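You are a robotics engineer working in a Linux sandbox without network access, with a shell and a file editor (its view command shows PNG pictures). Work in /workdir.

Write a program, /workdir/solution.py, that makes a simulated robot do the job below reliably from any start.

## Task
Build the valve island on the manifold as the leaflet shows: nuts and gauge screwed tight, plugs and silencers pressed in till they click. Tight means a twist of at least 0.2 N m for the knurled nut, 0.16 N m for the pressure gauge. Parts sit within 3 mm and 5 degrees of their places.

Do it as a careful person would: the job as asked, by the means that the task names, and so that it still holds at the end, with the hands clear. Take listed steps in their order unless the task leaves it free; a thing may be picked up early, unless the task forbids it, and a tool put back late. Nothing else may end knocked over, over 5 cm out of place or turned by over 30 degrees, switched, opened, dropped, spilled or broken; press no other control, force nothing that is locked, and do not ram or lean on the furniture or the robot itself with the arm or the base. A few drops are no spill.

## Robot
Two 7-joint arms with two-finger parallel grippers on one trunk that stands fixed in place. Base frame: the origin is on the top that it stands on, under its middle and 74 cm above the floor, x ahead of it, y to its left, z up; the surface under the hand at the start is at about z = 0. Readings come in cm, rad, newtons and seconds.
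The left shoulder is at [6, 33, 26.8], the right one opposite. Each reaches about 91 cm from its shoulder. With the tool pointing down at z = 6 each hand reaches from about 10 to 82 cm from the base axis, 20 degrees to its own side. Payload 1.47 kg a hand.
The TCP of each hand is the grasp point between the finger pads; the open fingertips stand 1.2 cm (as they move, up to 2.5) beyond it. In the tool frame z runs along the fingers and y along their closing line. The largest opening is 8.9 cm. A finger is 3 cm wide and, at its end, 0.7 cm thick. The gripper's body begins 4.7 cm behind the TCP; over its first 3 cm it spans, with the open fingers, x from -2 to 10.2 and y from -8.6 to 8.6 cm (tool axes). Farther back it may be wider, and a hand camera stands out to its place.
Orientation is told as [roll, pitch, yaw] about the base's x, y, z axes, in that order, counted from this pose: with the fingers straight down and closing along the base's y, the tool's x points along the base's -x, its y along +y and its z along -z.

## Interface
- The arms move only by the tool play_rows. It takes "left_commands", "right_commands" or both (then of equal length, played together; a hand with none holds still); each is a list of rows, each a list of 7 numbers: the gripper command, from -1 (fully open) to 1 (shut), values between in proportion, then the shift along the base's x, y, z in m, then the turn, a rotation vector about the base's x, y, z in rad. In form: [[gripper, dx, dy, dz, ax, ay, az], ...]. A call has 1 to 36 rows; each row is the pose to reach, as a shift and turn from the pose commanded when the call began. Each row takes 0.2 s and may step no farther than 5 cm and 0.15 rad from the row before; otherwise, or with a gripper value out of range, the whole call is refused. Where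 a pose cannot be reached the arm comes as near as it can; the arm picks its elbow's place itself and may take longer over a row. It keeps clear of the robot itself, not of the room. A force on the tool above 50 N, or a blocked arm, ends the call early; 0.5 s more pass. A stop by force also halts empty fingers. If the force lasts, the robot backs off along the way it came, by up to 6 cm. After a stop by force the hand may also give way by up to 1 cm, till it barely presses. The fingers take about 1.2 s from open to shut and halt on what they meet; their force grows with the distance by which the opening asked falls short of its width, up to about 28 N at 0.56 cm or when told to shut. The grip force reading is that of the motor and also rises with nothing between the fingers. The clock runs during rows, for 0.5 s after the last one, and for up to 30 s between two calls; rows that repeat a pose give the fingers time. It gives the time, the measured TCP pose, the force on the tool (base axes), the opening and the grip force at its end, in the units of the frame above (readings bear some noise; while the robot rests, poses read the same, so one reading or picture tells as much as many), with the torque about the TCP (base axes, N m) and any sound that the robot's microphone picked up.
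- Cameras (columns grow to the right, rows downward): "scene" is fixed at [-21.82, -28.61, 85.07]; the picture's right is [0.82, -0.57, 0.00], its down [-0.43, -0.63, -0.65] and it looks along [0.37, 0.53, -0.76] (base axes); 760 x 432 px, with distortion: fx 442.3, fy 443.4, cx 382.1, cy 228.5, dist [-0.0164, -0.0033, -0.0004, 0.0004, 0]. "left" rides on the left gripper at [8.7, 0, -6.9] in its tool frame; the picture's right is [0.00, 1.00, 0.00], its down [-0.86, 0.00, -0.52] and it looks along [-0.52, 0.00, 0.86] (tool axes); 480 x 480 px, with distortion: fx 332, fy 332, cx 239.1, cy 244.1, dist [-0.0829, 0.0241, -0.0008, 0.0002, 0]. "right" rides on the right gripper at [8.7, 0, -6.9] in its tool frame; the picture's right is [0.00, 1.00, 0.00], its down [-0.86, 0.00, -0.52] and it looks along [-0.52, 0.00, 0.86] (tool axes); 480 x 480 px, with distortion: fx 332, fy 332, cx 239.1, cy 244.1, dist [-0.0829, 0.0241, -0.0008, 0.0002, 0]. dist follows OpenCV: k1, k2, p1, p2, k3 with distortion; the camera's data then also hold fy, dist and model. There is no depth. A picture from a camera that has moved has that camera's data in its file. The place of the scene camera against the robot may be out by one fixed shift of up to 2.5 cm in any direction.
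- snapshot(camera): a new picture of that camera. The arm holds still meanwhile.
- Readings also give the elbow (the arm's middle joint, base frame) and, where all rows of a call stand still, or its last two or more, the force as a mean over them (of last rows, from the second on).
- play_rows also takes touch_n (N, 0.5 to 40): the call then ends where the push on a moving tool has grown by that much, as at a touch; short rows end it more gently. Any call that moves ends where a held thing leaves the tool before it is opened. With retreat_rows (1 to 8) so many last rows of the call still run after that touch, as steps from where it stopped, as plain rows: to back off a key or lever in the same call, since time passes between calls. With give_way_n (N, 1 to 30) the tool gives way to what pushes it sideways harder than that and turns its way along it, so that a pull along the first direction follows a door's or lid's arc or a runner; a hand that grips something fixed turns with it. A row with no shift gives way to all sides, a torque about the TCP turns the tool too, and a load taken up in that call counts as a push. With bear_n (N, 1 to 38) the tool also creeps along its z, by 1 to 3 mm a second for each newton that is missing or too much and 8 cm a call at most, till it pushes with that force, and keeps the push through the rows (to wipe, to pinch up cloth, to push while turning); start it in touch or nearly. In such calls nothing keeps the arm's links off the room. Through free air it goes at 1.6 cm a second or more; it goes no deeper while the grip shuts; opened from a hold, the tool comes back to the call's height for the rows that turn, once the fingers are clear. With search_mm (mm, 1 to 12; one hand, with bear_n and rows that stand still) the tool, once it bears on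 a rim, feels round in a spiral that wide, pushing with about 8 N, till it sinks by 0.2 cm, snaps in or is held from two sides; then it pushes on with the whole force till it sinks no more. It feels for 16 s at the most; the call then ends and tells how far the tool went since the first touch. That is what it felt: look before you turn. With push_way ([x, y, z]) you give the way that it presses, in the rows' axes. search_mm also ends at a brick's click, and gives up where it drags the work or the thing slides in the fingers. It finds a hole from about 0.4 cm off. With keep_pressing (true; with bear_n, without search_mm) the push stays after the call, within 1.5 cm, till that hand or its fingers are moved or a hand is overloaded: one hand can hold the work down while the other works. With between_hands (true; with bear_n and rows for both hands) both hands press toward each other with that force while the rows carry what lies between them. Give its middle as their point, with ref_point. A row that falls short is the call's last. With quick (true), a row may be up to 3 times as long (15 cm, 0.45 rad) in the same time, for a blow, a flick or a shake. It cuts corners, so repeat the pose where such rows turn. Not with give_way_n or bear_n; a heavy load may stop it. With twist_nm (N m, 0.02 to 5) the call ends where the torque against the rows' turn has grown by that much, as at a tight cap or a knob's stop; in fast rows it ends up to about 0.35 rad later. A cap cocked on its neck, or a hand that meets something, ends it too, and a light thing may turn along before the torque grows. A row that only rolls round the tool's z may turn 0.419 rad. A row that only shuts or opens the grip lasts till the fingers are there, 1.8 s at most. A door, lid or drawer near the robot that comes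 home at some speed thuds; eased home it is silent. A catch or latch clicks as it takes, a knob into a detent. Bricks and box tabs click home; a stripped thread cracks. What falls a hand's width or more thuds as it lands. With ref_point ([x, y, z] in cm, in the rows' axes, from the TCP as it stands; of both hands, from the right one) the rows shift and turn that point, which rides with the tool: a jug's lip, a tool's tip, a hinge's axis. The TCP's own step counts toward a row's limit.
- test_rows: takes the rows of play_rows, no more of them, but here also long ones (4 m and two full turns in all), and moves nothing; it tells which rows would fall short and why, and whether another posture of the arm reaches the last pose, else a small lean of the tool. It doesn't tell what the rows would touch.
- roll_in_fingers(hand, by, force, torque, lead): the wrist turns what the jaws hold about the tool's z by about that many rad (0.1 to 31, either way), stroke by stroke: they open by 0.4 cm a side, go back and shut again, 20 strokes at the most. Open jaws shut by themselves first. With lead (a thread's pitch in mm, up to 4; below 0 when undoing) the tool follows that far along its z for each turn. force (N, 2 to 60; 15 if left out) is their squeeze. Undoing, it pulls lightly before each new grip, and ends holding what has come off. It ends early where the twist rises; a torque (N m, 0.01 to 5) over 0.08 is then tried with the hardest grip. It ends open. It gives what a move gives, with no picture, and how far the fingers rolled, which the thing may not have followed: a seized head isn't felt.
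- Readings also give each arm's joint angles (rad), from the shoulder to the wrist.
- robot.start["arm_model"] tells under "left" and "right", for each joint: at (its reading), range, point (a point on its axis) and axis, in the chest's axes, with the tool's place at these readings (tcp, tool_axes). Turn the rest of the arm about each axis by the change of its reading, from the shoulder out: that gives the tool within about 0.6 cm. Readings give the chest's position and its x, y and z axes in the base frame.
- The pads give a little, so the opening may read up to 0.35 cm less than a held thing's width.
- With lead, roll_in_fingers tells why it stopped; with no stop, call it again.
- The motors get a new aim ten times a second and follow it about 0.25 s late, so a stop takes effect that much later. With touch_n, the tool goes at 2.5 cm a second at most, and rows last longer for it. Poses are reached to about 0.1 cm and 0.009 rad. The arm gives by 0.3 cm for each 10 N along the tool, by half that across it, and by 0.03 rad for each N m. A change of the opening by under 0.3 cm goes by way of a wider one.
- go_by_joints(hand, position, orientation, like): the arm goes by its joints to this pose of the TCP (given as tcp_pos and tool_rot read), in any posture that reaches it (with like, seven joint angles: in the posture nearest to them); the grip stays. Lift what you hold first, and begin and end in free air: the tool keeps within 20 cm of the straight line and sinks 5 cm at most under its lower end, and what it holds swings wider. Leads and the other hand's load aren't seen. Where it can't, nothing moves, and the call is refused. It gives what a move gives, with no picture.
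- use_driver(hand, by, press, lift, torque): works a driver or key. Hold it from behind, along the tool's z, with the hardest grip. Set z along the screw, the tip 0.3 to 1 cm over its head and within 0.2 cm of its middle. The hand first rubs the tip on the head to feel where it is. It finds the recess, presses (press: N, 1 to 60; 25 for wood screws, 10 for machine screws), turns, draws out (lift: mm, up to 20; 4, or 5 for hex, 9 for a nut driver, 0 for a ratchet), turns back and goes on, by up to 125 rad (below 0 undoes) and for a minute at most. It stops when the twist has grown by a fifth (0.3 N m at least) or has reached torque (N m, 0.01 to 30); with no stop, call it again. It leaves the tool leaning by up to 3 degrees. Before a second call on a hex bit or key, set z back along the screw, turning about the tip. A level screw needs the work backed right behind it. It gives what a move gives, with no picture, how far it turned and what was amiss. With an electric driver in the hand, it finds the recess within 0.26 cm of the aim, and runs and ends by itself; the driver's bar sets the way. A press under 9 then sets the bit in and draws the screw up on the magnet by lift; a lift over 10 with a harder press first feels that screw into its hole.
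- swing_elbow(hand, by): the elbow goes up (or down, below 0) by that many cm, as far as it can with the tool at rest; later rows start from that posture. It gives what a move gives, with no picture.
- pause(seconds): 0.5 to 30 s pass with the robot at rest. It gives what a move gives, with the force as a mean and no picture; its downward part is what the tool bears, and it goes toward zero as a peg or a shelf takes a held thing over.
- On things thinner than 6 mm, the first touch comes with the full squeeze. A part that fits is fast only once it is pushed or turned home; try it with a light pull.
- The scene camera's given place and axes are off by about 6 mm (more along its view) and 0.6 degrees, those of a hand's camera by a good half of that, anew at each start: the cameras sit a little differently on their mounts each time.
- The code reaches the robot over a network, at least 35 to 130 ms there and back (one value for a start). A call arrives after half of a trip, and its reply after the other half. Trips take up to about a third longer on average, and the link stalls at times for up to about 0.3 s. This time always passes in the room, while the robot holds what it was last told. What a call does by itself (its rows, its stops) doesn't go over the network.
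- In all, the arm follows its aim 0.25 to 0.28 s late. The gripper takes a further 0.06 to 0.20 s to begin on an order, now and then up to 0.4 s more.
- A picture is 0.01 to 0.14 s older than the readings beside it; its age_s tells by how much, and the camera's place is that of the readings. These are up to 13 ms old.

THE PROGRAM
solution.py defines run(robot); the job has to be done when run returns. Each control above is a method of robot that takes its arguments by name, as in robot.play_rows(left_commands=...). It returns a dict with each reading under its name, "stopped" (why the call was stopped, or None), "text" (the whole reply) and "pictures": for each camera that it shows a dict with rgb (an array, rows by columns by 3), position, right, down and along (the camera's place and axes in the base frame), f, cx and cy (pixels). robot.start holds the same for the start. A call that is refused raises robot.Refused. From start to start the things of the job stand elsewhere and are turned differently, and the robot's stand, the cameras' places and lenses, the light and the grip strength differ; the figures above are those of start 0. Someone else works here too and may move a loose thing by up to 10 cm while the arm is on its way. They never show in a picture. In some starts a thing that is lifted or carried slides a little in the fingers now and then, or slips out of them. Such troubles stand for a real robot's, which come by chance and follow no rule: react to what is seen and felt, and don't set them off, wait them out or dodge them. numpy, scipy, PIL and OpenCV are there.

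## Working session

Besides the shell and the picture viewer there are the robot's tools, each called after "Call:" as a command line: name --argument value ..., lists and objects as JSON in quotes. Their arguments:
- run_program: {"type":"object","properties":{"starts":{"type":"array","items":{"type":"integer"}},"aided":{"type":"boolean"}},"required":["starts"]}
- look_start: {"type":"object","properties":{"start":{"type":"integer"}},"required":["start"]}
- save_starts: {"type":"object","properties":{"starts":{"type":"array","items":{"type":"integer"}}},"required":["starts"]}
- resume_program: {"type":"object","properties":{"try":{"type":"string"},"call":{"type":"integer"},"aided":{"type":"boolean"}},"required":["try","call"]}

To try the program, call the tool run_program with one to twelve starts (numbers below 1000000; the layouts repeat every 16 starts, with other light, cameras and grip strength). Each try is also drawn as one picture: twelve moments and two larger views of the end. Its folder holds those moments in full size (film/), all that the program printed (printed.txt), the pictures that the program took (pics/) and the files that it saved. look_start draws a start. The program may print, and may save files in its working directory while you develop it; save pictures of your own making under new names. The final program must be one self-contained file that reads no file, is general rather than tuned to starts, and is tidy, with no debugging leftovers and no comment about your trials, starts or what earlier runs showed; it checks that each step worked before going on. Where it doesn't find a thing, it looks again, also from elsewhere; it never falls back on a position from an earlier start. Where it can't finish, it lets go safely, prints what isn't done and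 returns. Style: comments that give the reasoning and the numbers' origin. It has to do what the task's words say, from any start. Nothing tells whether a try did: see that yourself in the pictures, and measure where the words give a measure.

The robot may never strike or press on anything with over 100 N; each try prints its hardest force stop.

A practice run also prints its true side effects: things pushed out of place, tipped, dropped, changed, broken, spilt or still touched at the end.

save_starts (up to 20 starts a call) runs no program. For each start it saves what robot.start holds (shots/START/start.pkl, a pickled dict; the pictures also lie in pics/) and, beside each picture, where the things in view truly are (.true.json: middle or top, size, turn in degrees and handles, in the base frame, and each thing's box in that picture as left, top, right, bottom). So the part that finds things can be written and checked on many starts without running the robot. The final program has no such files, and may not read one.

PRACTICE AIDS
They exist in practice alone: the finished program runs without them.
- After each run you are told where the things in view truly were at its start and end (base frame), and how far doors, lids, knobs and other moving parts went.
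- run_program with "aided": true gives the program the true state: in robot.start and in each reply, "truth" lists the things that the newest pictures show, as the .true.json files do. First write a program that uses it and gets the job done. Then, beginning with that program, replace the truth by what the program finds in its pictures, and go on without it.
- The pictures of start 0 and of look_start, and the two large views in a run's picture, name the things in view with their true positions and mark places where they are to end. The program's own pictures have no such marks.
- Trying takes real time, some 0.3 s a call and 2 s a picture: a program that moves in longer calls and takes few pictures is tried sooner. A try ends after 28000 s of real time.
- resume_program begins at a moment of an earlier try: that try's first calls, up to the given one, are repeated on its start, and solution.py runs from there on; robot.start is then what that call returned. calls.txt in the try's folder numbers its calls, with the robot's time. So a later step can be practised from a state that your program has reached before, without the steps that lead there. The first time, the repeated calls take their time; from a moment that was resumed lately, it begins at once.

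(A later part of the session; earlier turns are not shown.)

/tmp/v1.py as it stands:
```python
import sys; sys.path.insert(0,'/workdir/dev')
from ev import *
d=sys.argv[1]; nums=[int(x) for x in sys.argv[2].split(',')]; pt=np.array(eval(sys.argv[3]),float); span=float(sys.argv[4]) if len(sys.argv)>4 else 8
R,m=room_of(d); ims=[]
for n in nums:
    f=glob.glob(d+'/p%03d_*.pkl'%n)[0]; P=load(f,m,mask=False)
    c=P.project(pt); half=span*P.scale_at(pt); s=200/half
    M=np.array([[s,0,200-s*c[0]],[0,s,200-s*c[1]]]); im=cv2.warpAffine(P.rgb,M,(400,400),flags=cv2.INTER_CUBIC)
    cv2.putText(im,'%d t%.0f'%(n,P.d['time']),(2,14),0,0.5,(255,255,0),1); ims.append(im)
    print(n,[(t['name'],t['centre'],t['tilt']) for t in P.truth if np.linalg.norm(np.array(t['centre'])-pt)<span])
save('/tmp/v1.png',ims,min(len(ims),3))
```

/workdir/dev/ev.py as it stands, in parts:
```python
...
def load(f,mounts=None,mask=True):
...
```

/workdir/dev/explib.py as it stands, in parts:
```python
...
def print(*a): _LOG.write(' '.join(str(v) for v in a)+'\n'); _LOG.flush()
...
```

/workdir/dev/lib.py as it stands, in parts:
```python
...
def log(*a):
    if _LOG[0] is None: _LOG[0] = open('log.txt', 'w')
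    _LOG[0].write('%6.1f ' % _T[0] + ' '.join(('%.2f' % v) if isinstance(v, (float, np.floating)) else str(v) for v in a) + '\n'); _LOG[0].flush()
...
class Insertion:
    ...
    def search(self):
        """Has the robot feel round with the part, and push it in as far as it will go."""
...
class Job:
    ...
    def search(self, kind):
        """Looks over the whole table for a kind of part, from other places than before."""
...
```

```bash
cd /workdir; cat dev/src/50_motion.py | sed -n 1,360p
```

```text
# --------------------------------------------------------------------------------------
# Moving
# --------------------------------------------------------------------------------------
TRAVEL_GAP = 0.8  # kept on top of each solid's own gap where the arm goes fast
CAMERA_DOWN = 0.54  # the tool's pitch at which its camera looks straight down


def effort(change):
    """Rough cost of a change of the joint angles, in rad of the large joints."""
    return np.linalg.norm(change * (1, 1, 1, 1, 0.6, 0.6, 0.4), axis=-1)


class Hand:
    """One arm with its gripper and camera."""

    def __init__(self, cell, name):
        self.cell, self.name = cell, name
        start = cell.robot.start
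        self.arm = Kinematics(start, name)
        self.aim = self.pose  # the pose last commanded, which rows count from
        self.asked = self.opening  # the opening last commanded
        self.held = self.faces = None  # the part in the fingers, and the faces that they hold
        self.hold = np.eye(4)  # that part's pose in the tool's frame,
        self.sure = True  # unless it has not been found there by sight or by feel
        self.refusals = 0  # grips given up in a row because the picture didn't bear them out
        self.mount = inverse(self.pose) @ camera_pose(start["pictures"][name])
        self.table_colour = None
        self.parked = False
        self.shunned = []  # joint angles that the arm failed to get to

    def reading(self, key):
        return self.cell.reply[f"{self.name}_{key}"]

    @property
    def pose(self):
        return tool_pose(self.reading("tcp_pos"), *self.reading("tool_rot"))

    @property
    def joints(self):
        return np.array(self.reading("joint angles"))

    @property
    def opening(self):
        return float(np.clip(self.reading("opening"), 0, FULL_OPENING))

    @property
    def other(self):
        return next(hand for hand in self.cell.hands if hand is not self)

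    def balls(self, loaded=True):
        """Balls that fill the gripper and what it holds, in the tool's frame."""
        balls = hand_balls(round(self.opening, 1))
        if self.held is None or not loaded:
            return balls
        return np.vstack([balls, moved_balls(self.hold, self.held.kind.balls)])

    def surroundings(self):
        """Everything that this arm has to keep clear of."""
        return self.cell.room.solids() + self.other.arm.solids(self.other.joints)

    # ---- rows ----

    def play(self, steps, **options):
        """Plays (opening, pose) steps as rows. Returns why the call stopped early, or None.

        The next rows count from the pose then commanded, so that is kept track of.
        """
        rows = []
        for opening, pose in steps:
            by, spin = difference(pose, self.aim)
            rows.append([float(v) for v in (1 - 2 * opening / FULL_OPENING, *by / 100, *spin)])
        begin, self.parked = self.aim, False
        options[f"{self.name}_commands"] = rows
        try:
            reply = self.cell.take(self.cell.robot.play_rows(**options))
        except self.cell.robot.Refused as refusal:
            raise Trouble(f"the {self.name} arm's rows were refused ({refusal})") from refusal
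        stopped = reply["stopped"]
        row = re.search(r"row (\d+)", stopped or "")
        rows_done = min(int(row.group(1)), len(steps)) if row else len(steps)
        self.asked, end = steps[rows_done - 1]
        if stopped and "on the row's line" in stopped:
            way = unit(end[:3, 3] - begin[:3, 3])
            self.aim = moved(end, way * (way @ (self.pose[:3, 3] - end[:3, 3])))
        elif stopped or "out of reach" in reply["text"]:
            self.aim, stopped = self.pose, stopped or "out of reach"
        else:
            self.aim = end
        log_reply(self, 'rows%d %s' % (len(rows), {k: v for k, v in options.items() if 'commands' not in k} or ''))  #DBG
        self.check_load()
        return stopped

    def check_load(self):
        """Fingers that have lost their part go on shutting; on it, the pads give 0.35 cm."""
        if self.held is not None and self.opening < self.faces.width - 0.6:
            kind, self.held = self.held.kind, None
            self.cell.lost.append((kind, self.pose[:3, 3]))
            raise Trouble(f"the {kind.name} has slipped out of the fingers")

    def line(self, *goals, step=2.5, rest=0, **options):
        """Goes straight to each pose, by `step` cm a row at the most, then rests for some rows."""
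        poses = []
        for begin, goal in zip((self.aim, *goals), goals):
            by, spin = difference(goal, begin)
            # A row may turn by 0.15 rad, and a call may have 36 rows.
            count = math.ceil(max(1, np.linalg.norm(by) / step, np.linalg.norm(spin) / 0.13))
            poses += [moved(begin, by * part, spin * part)
                      for part in np.arange(1, count + 1) / count]
        steps = [(self.asked, pose) for pose in poses + poses[-1:] * rest]
        for first in range(0, len(steps), 36):
            stopped = self.play(steps[first:first + 36], **options)
            if stopped:
                return stopped
        return None

    def nudge(self, by, **options):
        return self.line(moved(self.aim, by), **options)

    def grip(self, opening):
        """Opens or shuts the fingers. A row that does nothing else lasts till they are there."""
        if abs(opening - self.asked) > 0.05:
            self.play([(opening, self.aim)] * 2)

    def settle(self, goal):
        """Takes up the 0.1 to 0.2 cm by which the joints stick short of a pose in free air.

        They move in steps of about 0.06 cm at the tool, so less than that is left alone.
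        """
        for _ in range(3):
            by, spin = difference(goal, self.pose)
            if np.linalg.norm(by[:2]) < 0.06 and np.linalg.norm(spin) < 0.006:
                break
            self.line(moved(self.aim, 0.75 * by, 0.75 * spin), rest=1)

    # ---- travel by the joints ----

    def slack(self, joints, solids, balls):
        """Least clearance of the links and of these balls on the tool, for sets of joint angles."""
        centres = apply(self.arm.forward(joints), balls[:, :3])
        return np.minimum(self.arm.clearance(joints, solids),
                          clearance(centres, balls[:, 3], solids))

    def leg_is_clear(self, begin, end, solids):
        """Whether the joints can go evenly from one set of angles to another."""
        # With these levers for the joints, no point moves more than about 1.8 cm between samples.
        count = math.ceil(np.abs(end - begin) @ (60, 60, 40, 45, 30, 30, 10) / 1.8) + 2
        slack = self.slack(np.linspace(begin, end, count), solids, self.balls())
        # An end that lies in a tight place may be left or reached, but not by a tighter one.
        ramp = 0.05 * np.arange(count)
        need = np.minimum(np.minimum(slack[0] + ramp, slack[-1] + ramp[::-1]) - 0.15, TRAVEL_GAP)
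        return bool((slack >= need).all())

    @staticmethod
    def tucked(base_angle, roll=0.0, shoulder=-0.62, third=0.0):
        """Joint angles with the arm drawn in and the hand pointing down from about 41 cm."""
        elbow = 1.5 - 0.92 * shoulder
        wrist = math.pi - shoulder - elbow
        return np.array([base_angle - third, shoulder, third, elbow, 0, wrist, roll])

    def quickest(self, goal, vias, solids):
        """The quickest clear way to the goal by any of these postures, or None.

        Legs are only checked once they lie on the quickest way that is left.
        """
        nodes = np.vstack([self.joints, goal, *vias])
        costs, clear = 0.7 + effort(nodes[:, None] - nodes), set()
        for _ in range(200):
            before = csgraph.dijkstra(costs, indices=1, return_predecessors=True)[1]
            if before[0] < 0:
                break
            path = [0]
            while path[-1] != 1:
                path.append(before[path[-1]])
            for a, b in zip(path, path[1:]):
                if (a, b) not in clear and not self.leg_is_clear(nodes[a], nodes[b], solids):
                    costs[a, b] = costs[b, a] = np.inf
                    break
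                clear.add((a, b))
            else:
                return nodes[path]
        return None

    def route(self, goal, solids):
        """A way to the goal that goes straight, or by higher or drawn-in postures; or None."""
        ends, vias = np.array([self.joints, goal]), []
        for joints in ends:
            raised = shift([(0, 0, 5), (0, 0, 11), (0, 0, 22)]) @ self.arm.forward(joints)
            found, valid = self.arm.solve(raised, seed=joints)
            vias += list(found[valid])
        bearings = ends[:, 0] + 0.7 * ends[:, 2]
        for part, shoulder, third in itertools.product((0, 0.5, 1), (-0.62, -0.1), (0, 0.6, -0.6)):
            weights = (1 - part, part)
            vias.append(self.tucked(bearings @ weights, ends[:, 6] @ weights, shoulder, third))
        vias = np.array(vias + [self.tucked(0.0)])
        vias = vias[((vias > self.arm.limits[:, 0]) & (vias < self.arm.limits[:, 1])).all(1)]
        vias = vias[self.slack(vias, solids, self.balls()) > TRAVEL_GAP]
        return self.quickest(goal, vias, solids)

    def detour(self, goal, solids):
        """A way out of or into a tight place, or None: clear legs branch out at random from both
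        ends, till two of them can be joined."""
        random = np.random.default_rng(len(self.shunned))
        hubs = np.array([self.joints, goal, self.tucked(0.0)])
        trees = [[self.joints]], [[goal]]  # each holds ways from its end
        for count in range(400):
            tree, other = trees[count % 2], trees[1 - count % 2]
            target = np.clip(random.choice(hubs) + random.normal(0, 0.7, 7), *self.arm.limits.T)
            way = min(tree, key=lambda way: effort(target - way[-1]))
            node = way[-1] + (target - way[-1]) * min(1, 0.6 / effort(target - way[-1]))
            before, after = self.slack(np.array([way[-1], node]), solids, self.balls())
            if after > min(before, TRAVEL_GAP) and self.leg_is_clear(way[-1], node, solids):
                tree.append(way + [node])
                back = min(other, key=lambda way: effort(node - way[-1]))
                if self.leg_is_clear(node, back[-1], solids):
                    return self.quickest(goal, tree[-1][1:] + back[1:], solids)
        return None

    def travel(self, goal):
        """Goes through free air to these joint angles."""
        solids = self.surroundings()
        path = self.route(goal, solids)
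        if path is None:
            path = self.detour(goal, solids)
            log('   detour', self.name, None if path is None else len(path), self.joints, goal)  #DBG
        self.shunned.append(goal)
        if path is None:
            raise Trouble(f"the {self.name} arm finds no clear way")
        self.parked = False
        for begin, end in zip(path, path[1:]):
            self.follow(begin, end)
        self.shunned.pop()

    def reluctance(self, joints):
        """Extra cost for joint angles near those that the arm has failed to get to."""
        return sum(5.0 * (effort(joints - failed) < 0.25) for failed in self.shunned)

    def follow(self, begin, end):
        """Goes along a leg, halved till go_by_joints takes each piece as it is.

        It would seek another way for a tool that strays 20 cm from the line or sinks by 5 cm,
        and it may refuse to tip a load far in one go. It also keeps farther off the robot's own
        body than rows do, so those take over for a short piece that it refuses.
        """
        tools = self.arm.forward(np.linspace(begin, end, 9))
        way = tools[:, :3, 3]
        stray = np.linalg.norm(way - np.linspace(way[0], way[-1], 9), axis=1).max()
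        steady = self.held is None or (tools[:, 2, :3] @ tools[0, 2, :3]).min() > math.cos(0.6)
        sag = min(way[0, 2], way[-1, 2]) - way[:, 2].min()
        if stray < 14 and sag < 3 and steady and self.go(end):
            return
        if effort(end - begin) > 0.2:
            self.follow(begin, (begin + end) / 2)
            self.follow((begin + end) / 2, end)
        elif self.line(*tools[4::4]) or np.abs(self.joints - end).max() > 0.4:
            raise Trouble(f"the {self.name} arm is refused its way")

    def go(self, joints):
        """One call of go_by_joints. Returns False if that is refused."""
        pose = self.arm.forward(joints)[0]
        try:
            reply = self.cell.take(self.cell.robot.go_by_joints(
                hand=self.name, position=pose[:3, 3].tolist(), orientation=angles_of(pose),
                like=joints.tolist()))
        except self.cell.robot.Refused:
            log('   refused', self.name, self.held is not None, self.joints, joints, traceback.format_exc()[-60:].strip())  #DBG
            return False
        self.aim = self.pose if reply["stopped"] else pose
        log_reply(self, 'go dq %.2f' % np.abs(self.joints - joints).max())  #DBG
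        self.check_load()
        if reply["stopped"]:
            raise Trouble(f"the {self.name} arm stopped on its way: {reply['stopped']}")
        if np.abs(self.joints - joints).max() > 0.8:
            raise Trouble(f"the {self.name} arm took another posture than the one asked")
        return True

    def parking_place(self):
        """Joint angles out of the other arm's way: drawn in and as far outward as there is room.
        The third joint does the turning, so that the shoulder's housing doesn't jut forward."""
        places = np.array([self.tucked(angle, third=angle) for angle in (-0.75, -0.5, -0.25, 0.0)])
        room = self.slack(places, self.cell.room.solids(), hand_balls(FULL_OPENING))
        return places[np.argmax(room > TRAVEL_GAP) if (room > TRAVEL_GAP).any() else -1]

    def park(self):
        if not self.parked:
            self.travel(self.parking_place())
            self.parked = True

    def reach_any(self, goals, costs):
        """Travels to the cheapest of some poses that leave the fingers room to open and shut."""
        solids, options = self.surroundings(), []
        balls = np.vstack([self.balls()] + [hand_balls(opening) for opening in (0.0, 3.0, 6.0)])
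        for rank, posture in enumerate(POSTURES):
            joints, valid = self.arm.solve(goals, posture)
            index = np.flatnonzero(valid)
            if len(index):
                slack = self.slack(joints[index], solids, balls)
                total = (costs[index] + 0.5 * min(rank, 2) + effort(joints[index] - self.joints)
                         + cramp(joints[index]) + self.reluctance(joints[index]))
                options += [(cost + 0.3 * (AMPLE - room), joints[i])
                            for cost, room, i in zip(total, slack, index) if room > TRAVEL_GAP]
        if not options:
            raise Trouble(f"the {self.name} arm can't get there")
        best = [joints for _, joints in sorted(options, key=rating)[:6]]
        easy = (joints for joints in best if self.route(joints, solids) is not None)
        self.travel(next(easy, best[0]))

    # ---- the camera ----

    def view(self, point, distance, leans=(0, 0.25, -0.25, 0.5, -0.5), unlike=()):
        """Pictures a point from some distance, with the camera as upright as there is room for.

        It turns the camera away from how it was turned for the pictures in `unlike`.
        """
        self.other.park()
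        goals, costs = [], []
        for lean, yaw in itertools.product(leans, np.arange(16) * math.pi / 8):
            tool = tool_pose((0, 0, 0), pitch=CAMERA_DOWN + lean, yaw=yaw)
            goals.append(moved(tool, point - apply(tool @ self.mount, (0, 0, distance))))
            alike = max([0] + [tool[:3, 1] @ picture.tool[:3, 1] for picture in unlike])
            costs.append(5 * abs(lean - leans[0]) + 5 * alike)
        # The mast and the arms' columns should not stand in the line of sight.
        eyes = (np.array(goals) @ self.mount)[:, None, :3, 3]
        sight = point + np.linspace(5 / distance, 1, 15)[:, None] * (eyes - point)
        hidden = AMPLE - clearance(sight, np.zeros(15), FIXED_BODY + COLUMNS)
        self.reach_any(np.array(goals), costs + 1.5 * hidden)
        return self.look()

    def snapshot(self):
        reply = self.cell.robot.snapshot(camera=self.name)
        picture = Picture(reply["pictures"][self.name], self.pose, self.mount)
        log_picture(self.cell, self.name, reply, picture)  #DBG
        return picture

    def look(self):
        """A picture from where the hand is, with the robot masked and the colours balanced."""
        picture = self.snapshot()
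        self.hide_robot(picture)
        self.balance(picture)
        return picture

    def balance(self, picture):
        room = self.cell.room
        self.table_colour = picture.balance(room.expected(picture, room.parts), self.table_colour)

    def hide_robot(self, picture):
        balls = [MAST_BALLS, FOOT_BALLS]
        for hand in self.cell.hands:
            arm = hand.arm
            links = np.column_stack([arm.centres(hand.joints[None])[0], arm.ball[:, 3] + 0.3])
            balls += [links[arm.ball_link < (6 if hand is self else 9)],
                      moved_balls(hand.pose, hand.balls(loaded=False)) + (0, 0, 0, 0.08)]
        picture.hide(np.vstack(balls))
```

```bash
cd /workdir; export OMP_NUM_THREADS=1 OPENBLAS_NUM_THREADS=1; python /tmp/v1.py runs/028_start6 94,95,100 '(25,-11.3,4.4)' 13 | cut -c1-200; cp /tmp/v1.png /tmp/v1a.png; python /tmp/v1.py runs/028_start2 155,157,172 '(30.2,-27,6.8)' 13 | cut -c1-300; python - <<'E'
import cv2,numpy as np
cv2.imwrite('/tmp/v1.png',np.vstack([cv2.imread('/tmp/v1a.png'),cv2.imread('/tmp/v1.png')]))
E
grep -h DROP runs/028_start6/log.txt | tail -4
```

```text
94 [('blue lift valve', [25.8, -19.4, 4.6], 0), ('black coil', [26.2, -2.6, 7.2], 0), ('gold stroke valve', [25.8, -8.2, 4.6], 0), ('black coil', [26.2, -19.4, 7.2], 0), ('gold stroke valve', [25.8, -
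95 [('blue lift valve', [25.8, -19.4, 4.6], 0), ('black coil', [26.2, -2.6, 7.2], 0), ('gold stroke valve', [25.8, -8.2, 4.6], 0), ('black coil', [26.2, -19.4, 7.2], 0), ('gold stroke valve', [25.8, -
100 [('blue lift valve', [25.8, -19.4, 4.6], 0), ('black coil', [26.2, -2.6, 7.2], 0), ('gold stroke valve', [25.8, -8.2, 4.6], 0), ('black coil', [26.2, -19.4, 7.2], 0), ('gold stroke valve', [25.8, 
155 [('gold stroke valve', [25.8, -23.8, 4.6], 0), ('black coil', [30.2, -27.0, 6.8], 62), ('gold stroke valve', [25.8, -18.2, 4.6], 0), ('black coil', [26.2, -18.2, 7.2], 0), ('blue lift valve', [25.8, -29.4, 4.6], 0), ('black coil', [26.2, -23.9, 7.2], 0)]
157 [('gold stroke valve', [25.8, -23.8, 4.6], 0), ('black coil', [30.2, -27.0, 6.8], 62), ('gold stroke valve', [25.8, -18.2, 4.6], 0), ('black coil', [26.2, -18.2, 7.2], 0), ('blue lift valve', [25.8, -29.4, 4.6], 0), ('black coil', [26.2, -23.9, 7.2], 0)]
172 [('gold stroke valve', [25.8, -23.8, 4.6], 0), ('black coil', [30.2, -27.0, 6.8], 62), ('gold stroke valve', [25.8, -18.2, 4.6], 0), ('black coil', [26.2, -18.2, 7.2], 0), ('blue lift valve', [25.8, -29.4, 4.6], 0), ('black coil', [26.2, -23.9, 7.2], 0)]
1263.9 DROP plug from [  7.76 -16.36  12.05] at [ 0.91  0.35 18.58]
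1457.3 DROP plug from [-22.5    2.83  11.27] at [-4.12  6.48 20.24]
1729.0 DROP silencer from [15.03 -2.16 11.51] at [13.76 17.99 14.41]
1789.2 DROP gauge from [  4.93 -53.7   12.34] at [  6.8  -29.89  14.66]
```

View /tmp/v1.png

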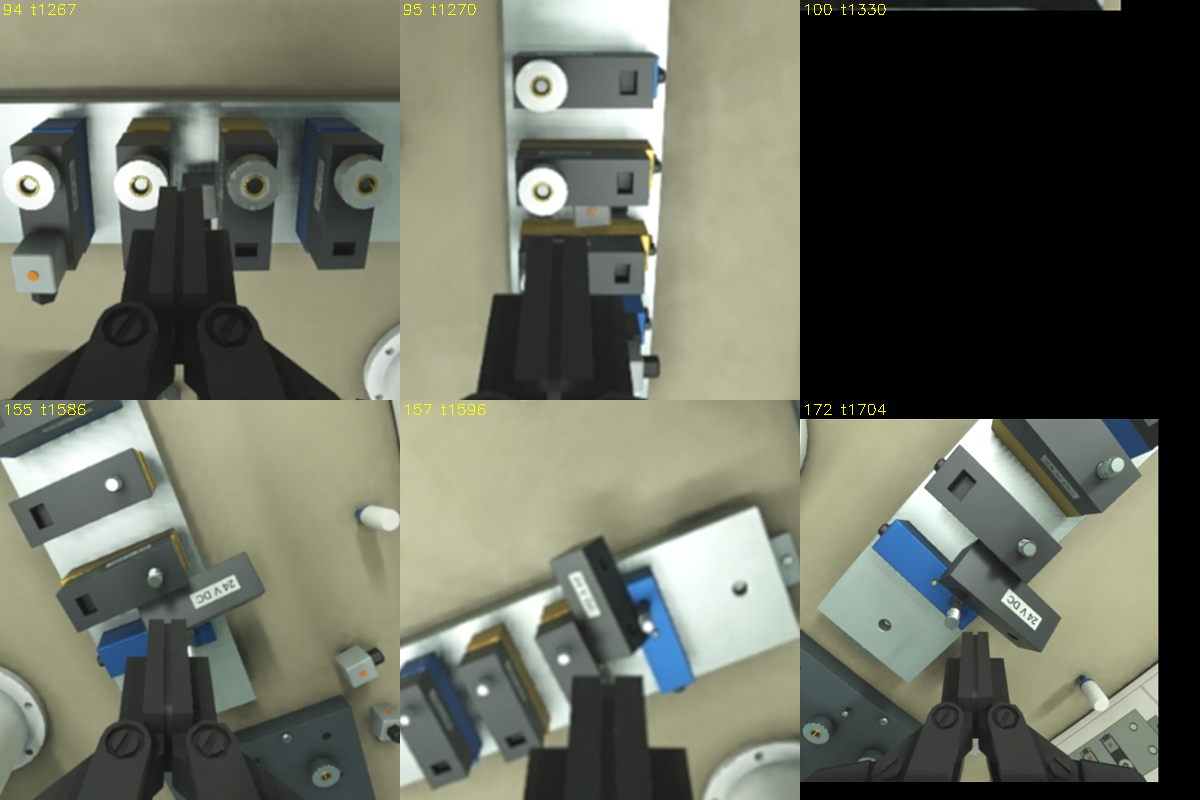

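```bash
cd /workdir; export OMP_NUM_THREADS=1 OPENBLAS_NUM_THREADS=1; cat > /tmp/s1.py <<'E'
import glob,re,pickle,numpy as np,os,sys
np.set_printoptions(precision=1,suppress=True)
n=0
for d in sorted(glob.glob('/workdir/runs/0[12]*_start*')):
    if not os.path.exists(d+'/room.pkl') or not os.path.exists(d+'/log.txt') or d.split('/')[-1][:3] in('028',) or d.split('/')[-1][:3]<'018': continue
    L=open(d+'/log.txt').read().split('\n'); M=pickle.load(open(d+'/room.pkl','rb'))[0][:3,3]; n+=1; drop=False
    for i,l in enumerate(L):
        if 'DROP' in l: drop=True
        if 'slipped out' in l and 'TROUBLE' in l:
            if drop: drop=False; continue
            j=max([k for k in range(i) if 'gripped' in L[k]] or [0])
            P=lambda s:np.array(eval(re.search(r'\[[-\d., ]+\]',s).group(0)))
            mv=[k for k in range(j,i) if re.search(r' [lr] (go|rows)',L[k])]
            if not mv: continue
            a=P(L[mv[0]]); b=P(L[mv[-2]]) if len(mv)>1 else a; c=P(L[mv[-1]])
            print(d.split('/')[-1],l.split('the')[1].split(' has')[0],'dt %.1f..%.1f'%(float(L[mv[-2] if len(mv)>1 else j].split()[0])-float(L[j].split()[0]),float(l.split()[0])-float(L[j].split()[0])),'pick',a-M,'between',b-M,c-M,L[mv[-1]].split()[2])
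print(n)
E
python /tmp/s1.py
```

```text
020_start44  gold valve dt 2.3..3.4 pick [14.8 18.3  4.4] between [14.7 18.1 11.5] [14.2 17.7 12. ] go
020_start44  gold valve dt 1.1..2.3 pick [14.2  9.3  4.4] between [14.2  9.3  4.4] [14.3  9.1 11.3] rows3
020_start46  coil dt 2.3..4.5 pick [13.6 48.1  4.3] between [13.4 48.1 11.3] [ 6.7  1.3 18.4] go
020_start48  coil dt 1.0..2.2 pick [ 5.7 42.   4.8] between [ 5.7 42.   4.8] [ 4.3 43.  11.6] rows3
020_start48  plug dt 2.3..4.2 pick [ 19.6 -30.6   5.2] between [ 19.  -32.3  11.8] [11.5  0.8 21.8] go
024_start73  coil dt 1.1..2.2 pick [-16.7  28.2   4.8] between [-16.7  28.2   4.8] [-18.1  26.8  11.4] rows3
024_start78  coil dt 1.1..2.4 pick [13.5 48.   4.2] between [13.5 48.   4.2] [13.4 48.1 11.2] rows3
024_start82  gold valve dt 1.2..2.4 pick [-21.1  29.2   4.6] between [-21.1  29.2   4.6] [-21.2  29.3  11.6] rows3
024_start82  blue valve dt 1.2..2.5 pick [14.6 23.6  4.3] between [14.6 23.6  4.3] [14.6 23.8 11.3] rows3
024_start82  blue valve dt 9.8..10.9 pick [13.3 28.9  4.2] between [18.  25.5 22.6] [17.8 25.5 22.9] go
024_start82  blue valve dt 2.4..5.0 pick [18.  31.   4.4] between [18.  31.2 11.4] [ 0.  -8.5 17.8] go
024_start82  coil dt 2.5..3.6 pick [16.   2.2  4.2] between [16.2  2.3 11.4] [12.9  2.6 13.6] go
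024_start82  nut dt 1.2..2.4 pick [  2.4 -28.7   6.4] between [  2.4 -28.7   6.4] [  2.3 -28.6  13.5] rows3
025_start111  blue valve dt 1.2..2.4 pick [-12.1  12.3   4.4] between [-12.1  12.3   4.4] [-12.2  12.3  11.2] rows3
025_start111  blue valve dt 2.3..3.4 pick [-21.8  31.4   4.4] between [-21.8  31.5  11.3] [-21.   31.3  11.3] go
025_start111  coil dt 2.3..3.4 pick [-6.4 26.3  4.4] between [-6.4 26.3 11.2] [-6.  25.9 11.5] go
026_start115  coil dt 1.3..2.7 pick [-11.1   3.5   4.6] between [-11.1   3.5   4.6] [-11.1   3.6  11.6] rows3
026_start126  coil dt 1.0..2.2 pick [-24.2  22.1   4.7] between [-24.2  22.1   4.7] [-25.5  25.3  11. ] rows3
46
```

```bash
cd /workdir; export OMP_NUM_THREADS=1 OPENBLAS_NUM_THREADS=1; cp -r dev/src dev/src_028; cp dev/lib.py /tmp/lib_old.py; cat /tmp/sub.py; sed -n 110,190p dev/src/20_arm.py; cat /tmp/mc.py; cat /tmp/u2.py
```

```text
def sub(f,a,b):
    f='/workdir/dev/src/'+f; s=open(f).read(); assert s.count(a)==1,(f,a[:60],s.count(a)); open(f,'w').write(s.replace(a,b))
def between(f,a,z,b):
    f='/workdir/dev/src/'+f; s=open(f).read(); assert s.count(a)==1,(f,a[:60],s.count(a)); i=s.index(a); j=s.index(z,i); open(f,'w').write(s[:i]+b+s[j:])
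    def links(self, joints):
        """For n sets of joint angles, how each of the 8 links has moved (8 x n x 4 x 4)."""
        poses = [np.tile(np.eye(4), (len(joints), 1, 1))]
        for point, axis, angle in zip(self.points, self.axes, joints.T):
            own = turn(axis, angle)
            own[:, :3, 3] = point - own[:, :3, :3] @ point
            poses.append(poses[-1] @ own)
        return np.array(poses)

    def forward(self, joints):
        return self.links(np.atleast_2d(joints))[7] @ self.tool

    def solve(self, goals, posture=POSTURES[0], seed=None):
        """Joint angles for a stack of tool poses, by damped Newton steps; and which are valid."""
        third, turned_over = posture
        if seed is None:  # begin with the elbow up, the arm toward the wrist and the tool rolled in
            wrist = apply(goals, (0, 0, -24)) - self.foot
            joints = np.tile([0, -0.2, third, 2.2, 0, 1.1, 0], (len(goals), 1))
            joints[:, 0] = np.arctan2(wrist[:, 1], wrist[:, 0]) * self.axes[0, 2] - third
            if turned_over:
                joints[:, 4:6] = (math.copysign(2.7, -third), -1.0)
            own = inverse(self.forward(joints)) @ goals
            joints[:, 6] = np.arctan2(own[:, 1, 0] - own[:, 0, 1], own[:, 0, 0] + own[:, 1, 1])
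            joints[:, 6] *= np.sign(self.axes[6] @ self.tool[:3, 2])
        else:
            joints = np.array(np.broadcast_to(seed, (len(goals), 7)))
        free = [0, 1, 3, 4, 5, 6]
        lever = 20.0  # cm per rad, to weigh turns against shifts
        unsolved = np.arange(len(goals))
        for _ in range(25):
            links = self.links(joints[unsolved])
            tools = links[7] @ self.tool
            by, spin = difference(goals[unsolved], tools)
            error = np.hstack([by, lever * spin])
            axes = np.stack([links[i][:, :3, :3] @ self.axes[i] for i in free], 1)
            points = np.stack([apply(links[i], self.points[i]) for i in free], 1)
            rates = np.dstack([np.cross(axes, tools[:, None, :3, 3] - points), lever * axes])
            step = np.linalg.solve(rates @ rates.transpose(0, 2, 1) + 0.3 * np.eye(6),
                                   rates @ error[..., None])[..., 0]
            step *= np.minimum(1, 0.5 / np.maximum(np.abs(step).max(1, keepdims=True), 1e-9))
            joints[np.ix_(unsolved, free)] += step
            unsolved = unsolved[np.abs(error).max(1) > 0.005]
            if not len(unsolved):
                break
        middle = self.limits.mean(1)
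        joints = middle + wrap(joints - middle)
        valid = ((joints > self.limits[:, 0]) & (joints < self.limits[:, 1])).all(1)
        valid &= joints[:, 3] > 0.75  # the elbow is straight at 0.4 and goes soft and slow near it
        valid &= joints[:, 1] > -1.45  # go_by_joints won't lay the upper arm flat on its back
        valid[unsolved] = False
        return joints, valid

    def centres(self, joints):
        """Where the balls that fill the links are, for n sets of joint angles (n x m x 3)."""
        links = self.links(joints)
        return np.concatenate([apply(links[min(link, 7)], self.ball[self.ball_link == link, :3])
                               for link in range(9)], 1)

    def clearance(self, joints, solids):
        """Least distance of the links from the solids, and of the wrist and hand from the arm."""
        centres = self.centres(joints)
        radii, link = self.ball[:, 3], self.ball_link
        moving = (link >= 2) & (link <= 7)
        least = clearance(centres[:, moving], radii[moving], solids)
        for inner, outer in ((link <= 2, link >= 6), ((link == 3) | (link == 4), link == 8)):
            apart = np.linalg.norm(centres[:, inner, None] - centres[:, None, outer], axis=-1)
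            apart -= radii[inner, None] + radii[outer] + 0.3
            least = np.minimum(least, apart.min((1, 2)))
        return least

    def solids(self, joints):
        """The arm at these joint angles, as the other arm has to see it."""
        links = self.links(np.array([joints]))[:, 0]
        solids = [Solid.capsule(apply(links[link], a), apply(links[link], b), radius + ROBOT_GAP)
                  for link, a, b, radius in self.capsules]
        return solids + [Solid(links[7] @ self.tool @ shift(ball[:3]), (0, 0, 0), ball[3] + 2.5)
                         for ball in HAND_HULL]


import sys; sys.path.insert(0,'/workdir/dev')
from ev import *
from multiprocessing import Pool
DIRS={}
for d in sorted(glob.glob('/workdir/runs/02[456]_start*')): DIRS[int(d.split('start')[1])%16]=d
_L={}
def layout(n):
    if n not in _L:
        d=DIRS[n]; T=[]
        for f in sorted(glob.glob(d+'/p0*_over.pkl')+glob.glob(d+'/p0*_cal.pkl'))[:14]:
            for t in pickle.load(open(f,'rb'))['truth']:
                if kind_of(t) and not any(u['name']==t['name'] and np.linalg.norm(np.subtract(u['centre'],t['centre']))<0.5 for u in T): T.append(t)
        _L[n]=(pickle.load(open(d+'/start.pkl','rb')),pickle.load(open(d+'/room.pkl','rb')),T)
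    return _L[n]
def cell_of(n):
    start,room,T=layout(n); r=Stub(); r.start=dict(start); c=Cell(r); R=c.room
    R.manifold,R.plate,R.leaflet,R.low,R.high,R.right_limit,m=room
    for h in c.hands: h.mount=m[h.name]
    for h in c.hands:
        q=h.parking_place(); tp=h.arm.forward(q)[0]; c.reply[h.name+'_joint angles']=list(q); c.reply[h.name+'_tcp_pos']=tp[:3,3]; c.reply[h.name+'_tool_rot']=angles_of(tp)
    R.parts=[Part(*true_pose(t),12) for t in T]
    return c
def true_gap(R,p):
    S=[s for s in R.solids([p])+COLUMNS if s.high[2]>apply(p.pose,p.kind.shape.corners)[:,2].min()+0.8]
    pts=apply(p.pose,p.kind.shape.points)
    return min((s.distance(pts)+s.gap).min() for s in S)
def case(seed):
    rng=np.random.default_rng(seed); n=sorted(DIRS)[seed%len(DIRS)]; c=cell_of(n); R=c.room; J=Job(c)
    k=rng.integers(19)
    for s in J.seats[:k]:
        l=J.loose(s.kind)
        if l: R.parts.remove(l[rng.integers(len(l))])
        q=Part(s.kind,s.pose,20); q.fitted=True; R.parts.append(q); s.done=True; s.part=q
    seat=J.seats[k]; l=J.loose(seat.kind)
    if not l: return None
    p=l[rng.integers(len(l))]; kind=p.kind; a=p.middle[:2].copy()
    if rng.random()<0.4:
        w=seat.pose[:2,3]-a; a=a+unit(w)*min(rng.random()*25,np.linalg.norm(w))
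    rest=kind.rests[0] if rng.random()<0.25 else kind.rests[rng.integers(len(kind.rests))]
    T=turn(Z,rng.random()*math.tau*(len(kind.yaws(rest,8))>1))@rest; roll=rng.normal(0,7 if kind.round else 3.5,2)
    def put(xy):
        on=lambda F,h:(np.abs(apply(inverse(F),(*xy,0))[:2])<h).all()
        lev=MANIFOLD_TOP if on(R.manifold,(5.2,17.8)) else PLATE_TOP if on(R.plate,(9.5,10.5)) else 0
        p.pose=shift((*(xy-apply(T,kind.shape.middle)[:2]),lev))@T; return lev
    lev=put(a)
    for i in range(200):
        if true_gap(R,p)>0: break
        lev=put(a+rng.normal(0,0.3+0.05*i,2))
    a=p.middle[:2].copy(); last=p.pose; N=int(np.linalg.norm(roll)/0.15)+1
    for i in range(1,N+1):
        l2=put(a+roll*i/N)
        if l2>lev: break
        if true_gap(R,p)<0:
            if l2<lev: continue
            break
        last,lev=p.pose,l2
    p.pose=last
    return c,J,seat,p,lev,n
def one(seed):
    r=case(seed)
    if r is None: return None
    c,J,seat,p,lev,n=r; R=c.room; g=true_gap(R,p); t=time.time()
    near=min(np.linalg.norm(p.middle[:2]-f) for f in ((0,0),(6,33),(6,-33)))
    if not R.on_table(p.middle): res='off'
    elif g>4 and near>22 and lev<2.5: res='open'
    elif J.plan(c.hands,p,seat)[0] is not NO_PLAN: res='grasp'
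    else: res='shove' if plan_shove(c,p) is not NO_PLAN else 'STUCK'
    return seed,res,n,p.kind.name,lev,p.middle,p.middle-R.manifold[:3,3],math.degrees(tilt_of(p.pose)),g,time.time()-t
if __name__=='__main__':
    seeds=range(int(sys.argv[1]),int(sys.argv[2])) if sys.argv[1].isdigit() else [r[0] for r in pickle.load(open(sys.argv[1],'rb')) if r[1] in sys.argv[2].split(',')]
    with Pool(2) as P: out=[r for r in P.imap_unordered(one,seeds) if r]
    if sys.argv[1].isdigit(): pickle.dump(out,open('/tmp/mc_%s.pkl'%sys.argv[1],'wb'))
    print(sorted(collections.Counter((r[1],r[4]) for r in out).items()),'max t %.0f'%max(r[-1] for r in out))
    for r in sorted(out,key=lambda r:r[3]):
        if r[1]=='STUCK': print(r[0],'L%d'%r[2],r[3],'lev',r[4],r[5].round(1),'man',r[6][:2].round(1),'tilt %.0f gap %.1f t %.0f'%r[7:])
# identify on close-ups, at the picture's aim
import sys; sys.path.insert(0,'/workdir/dev')
from ev import *
from multiprocessing import Pool
def work(d):
    cv2.setNumThreads(1)
    R,Ps=pics_of(d,'p*_valve*,p*_coil*,p*_plug*,p*_nut*,p*_sil*,p*_gauge*,p*_other*'); out=[]
    for P in Ps:
        ev=R.evidence(P); px=P.centre; t=time.time()
        f=ev.identify(px,R.levels(P,px)); t=time.time()-t
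        aim=apply(P.pose,(0,0,16 if P.f.endswith('2.pkl') else 18))
        tr=[t for t in P.truth if kind_of(t) and np.linalg.norm(t['centre']-aim)<2.5]
        out.append((P.f,None if f is None else (KINDS.index(f.kind),f.pose,f.quality),tr[0] if tr else None,t))
    return out
if __name__=='__main__':
    res=sum(Pool(2).map(work,DIRS),[]); pickle.dump(res,open('/tmp/u2.pkl','wb'))
    Q={}
    for f,g,t,dt in res:
        nm=os.path.dirname(f)[-2:]+':'+os.path.basename(f)[2:-4]
        if g: Q.setdefault(KINDS[g[0]].name,[]).append(g[2])
        if t is None: continue
        if g is None: print(nm,'NONE',t['name'],t['tilt']); continue
        p=Part(KINDS[g[0]],g[1]); c=compare([p],[t])
        if c: print(nm,c[0],np.array(g[2]))
    for k,v in Q.items(): v=np.array(v); print(k,len(v),'mean',np.percentile(v[:,0],[0,10,50]),'share',v[:,1].min().round(2),'sup',np.percentile(v[:,2],[0,10,50]))
    print('time',np.mean([r[3] for r in res]))
```

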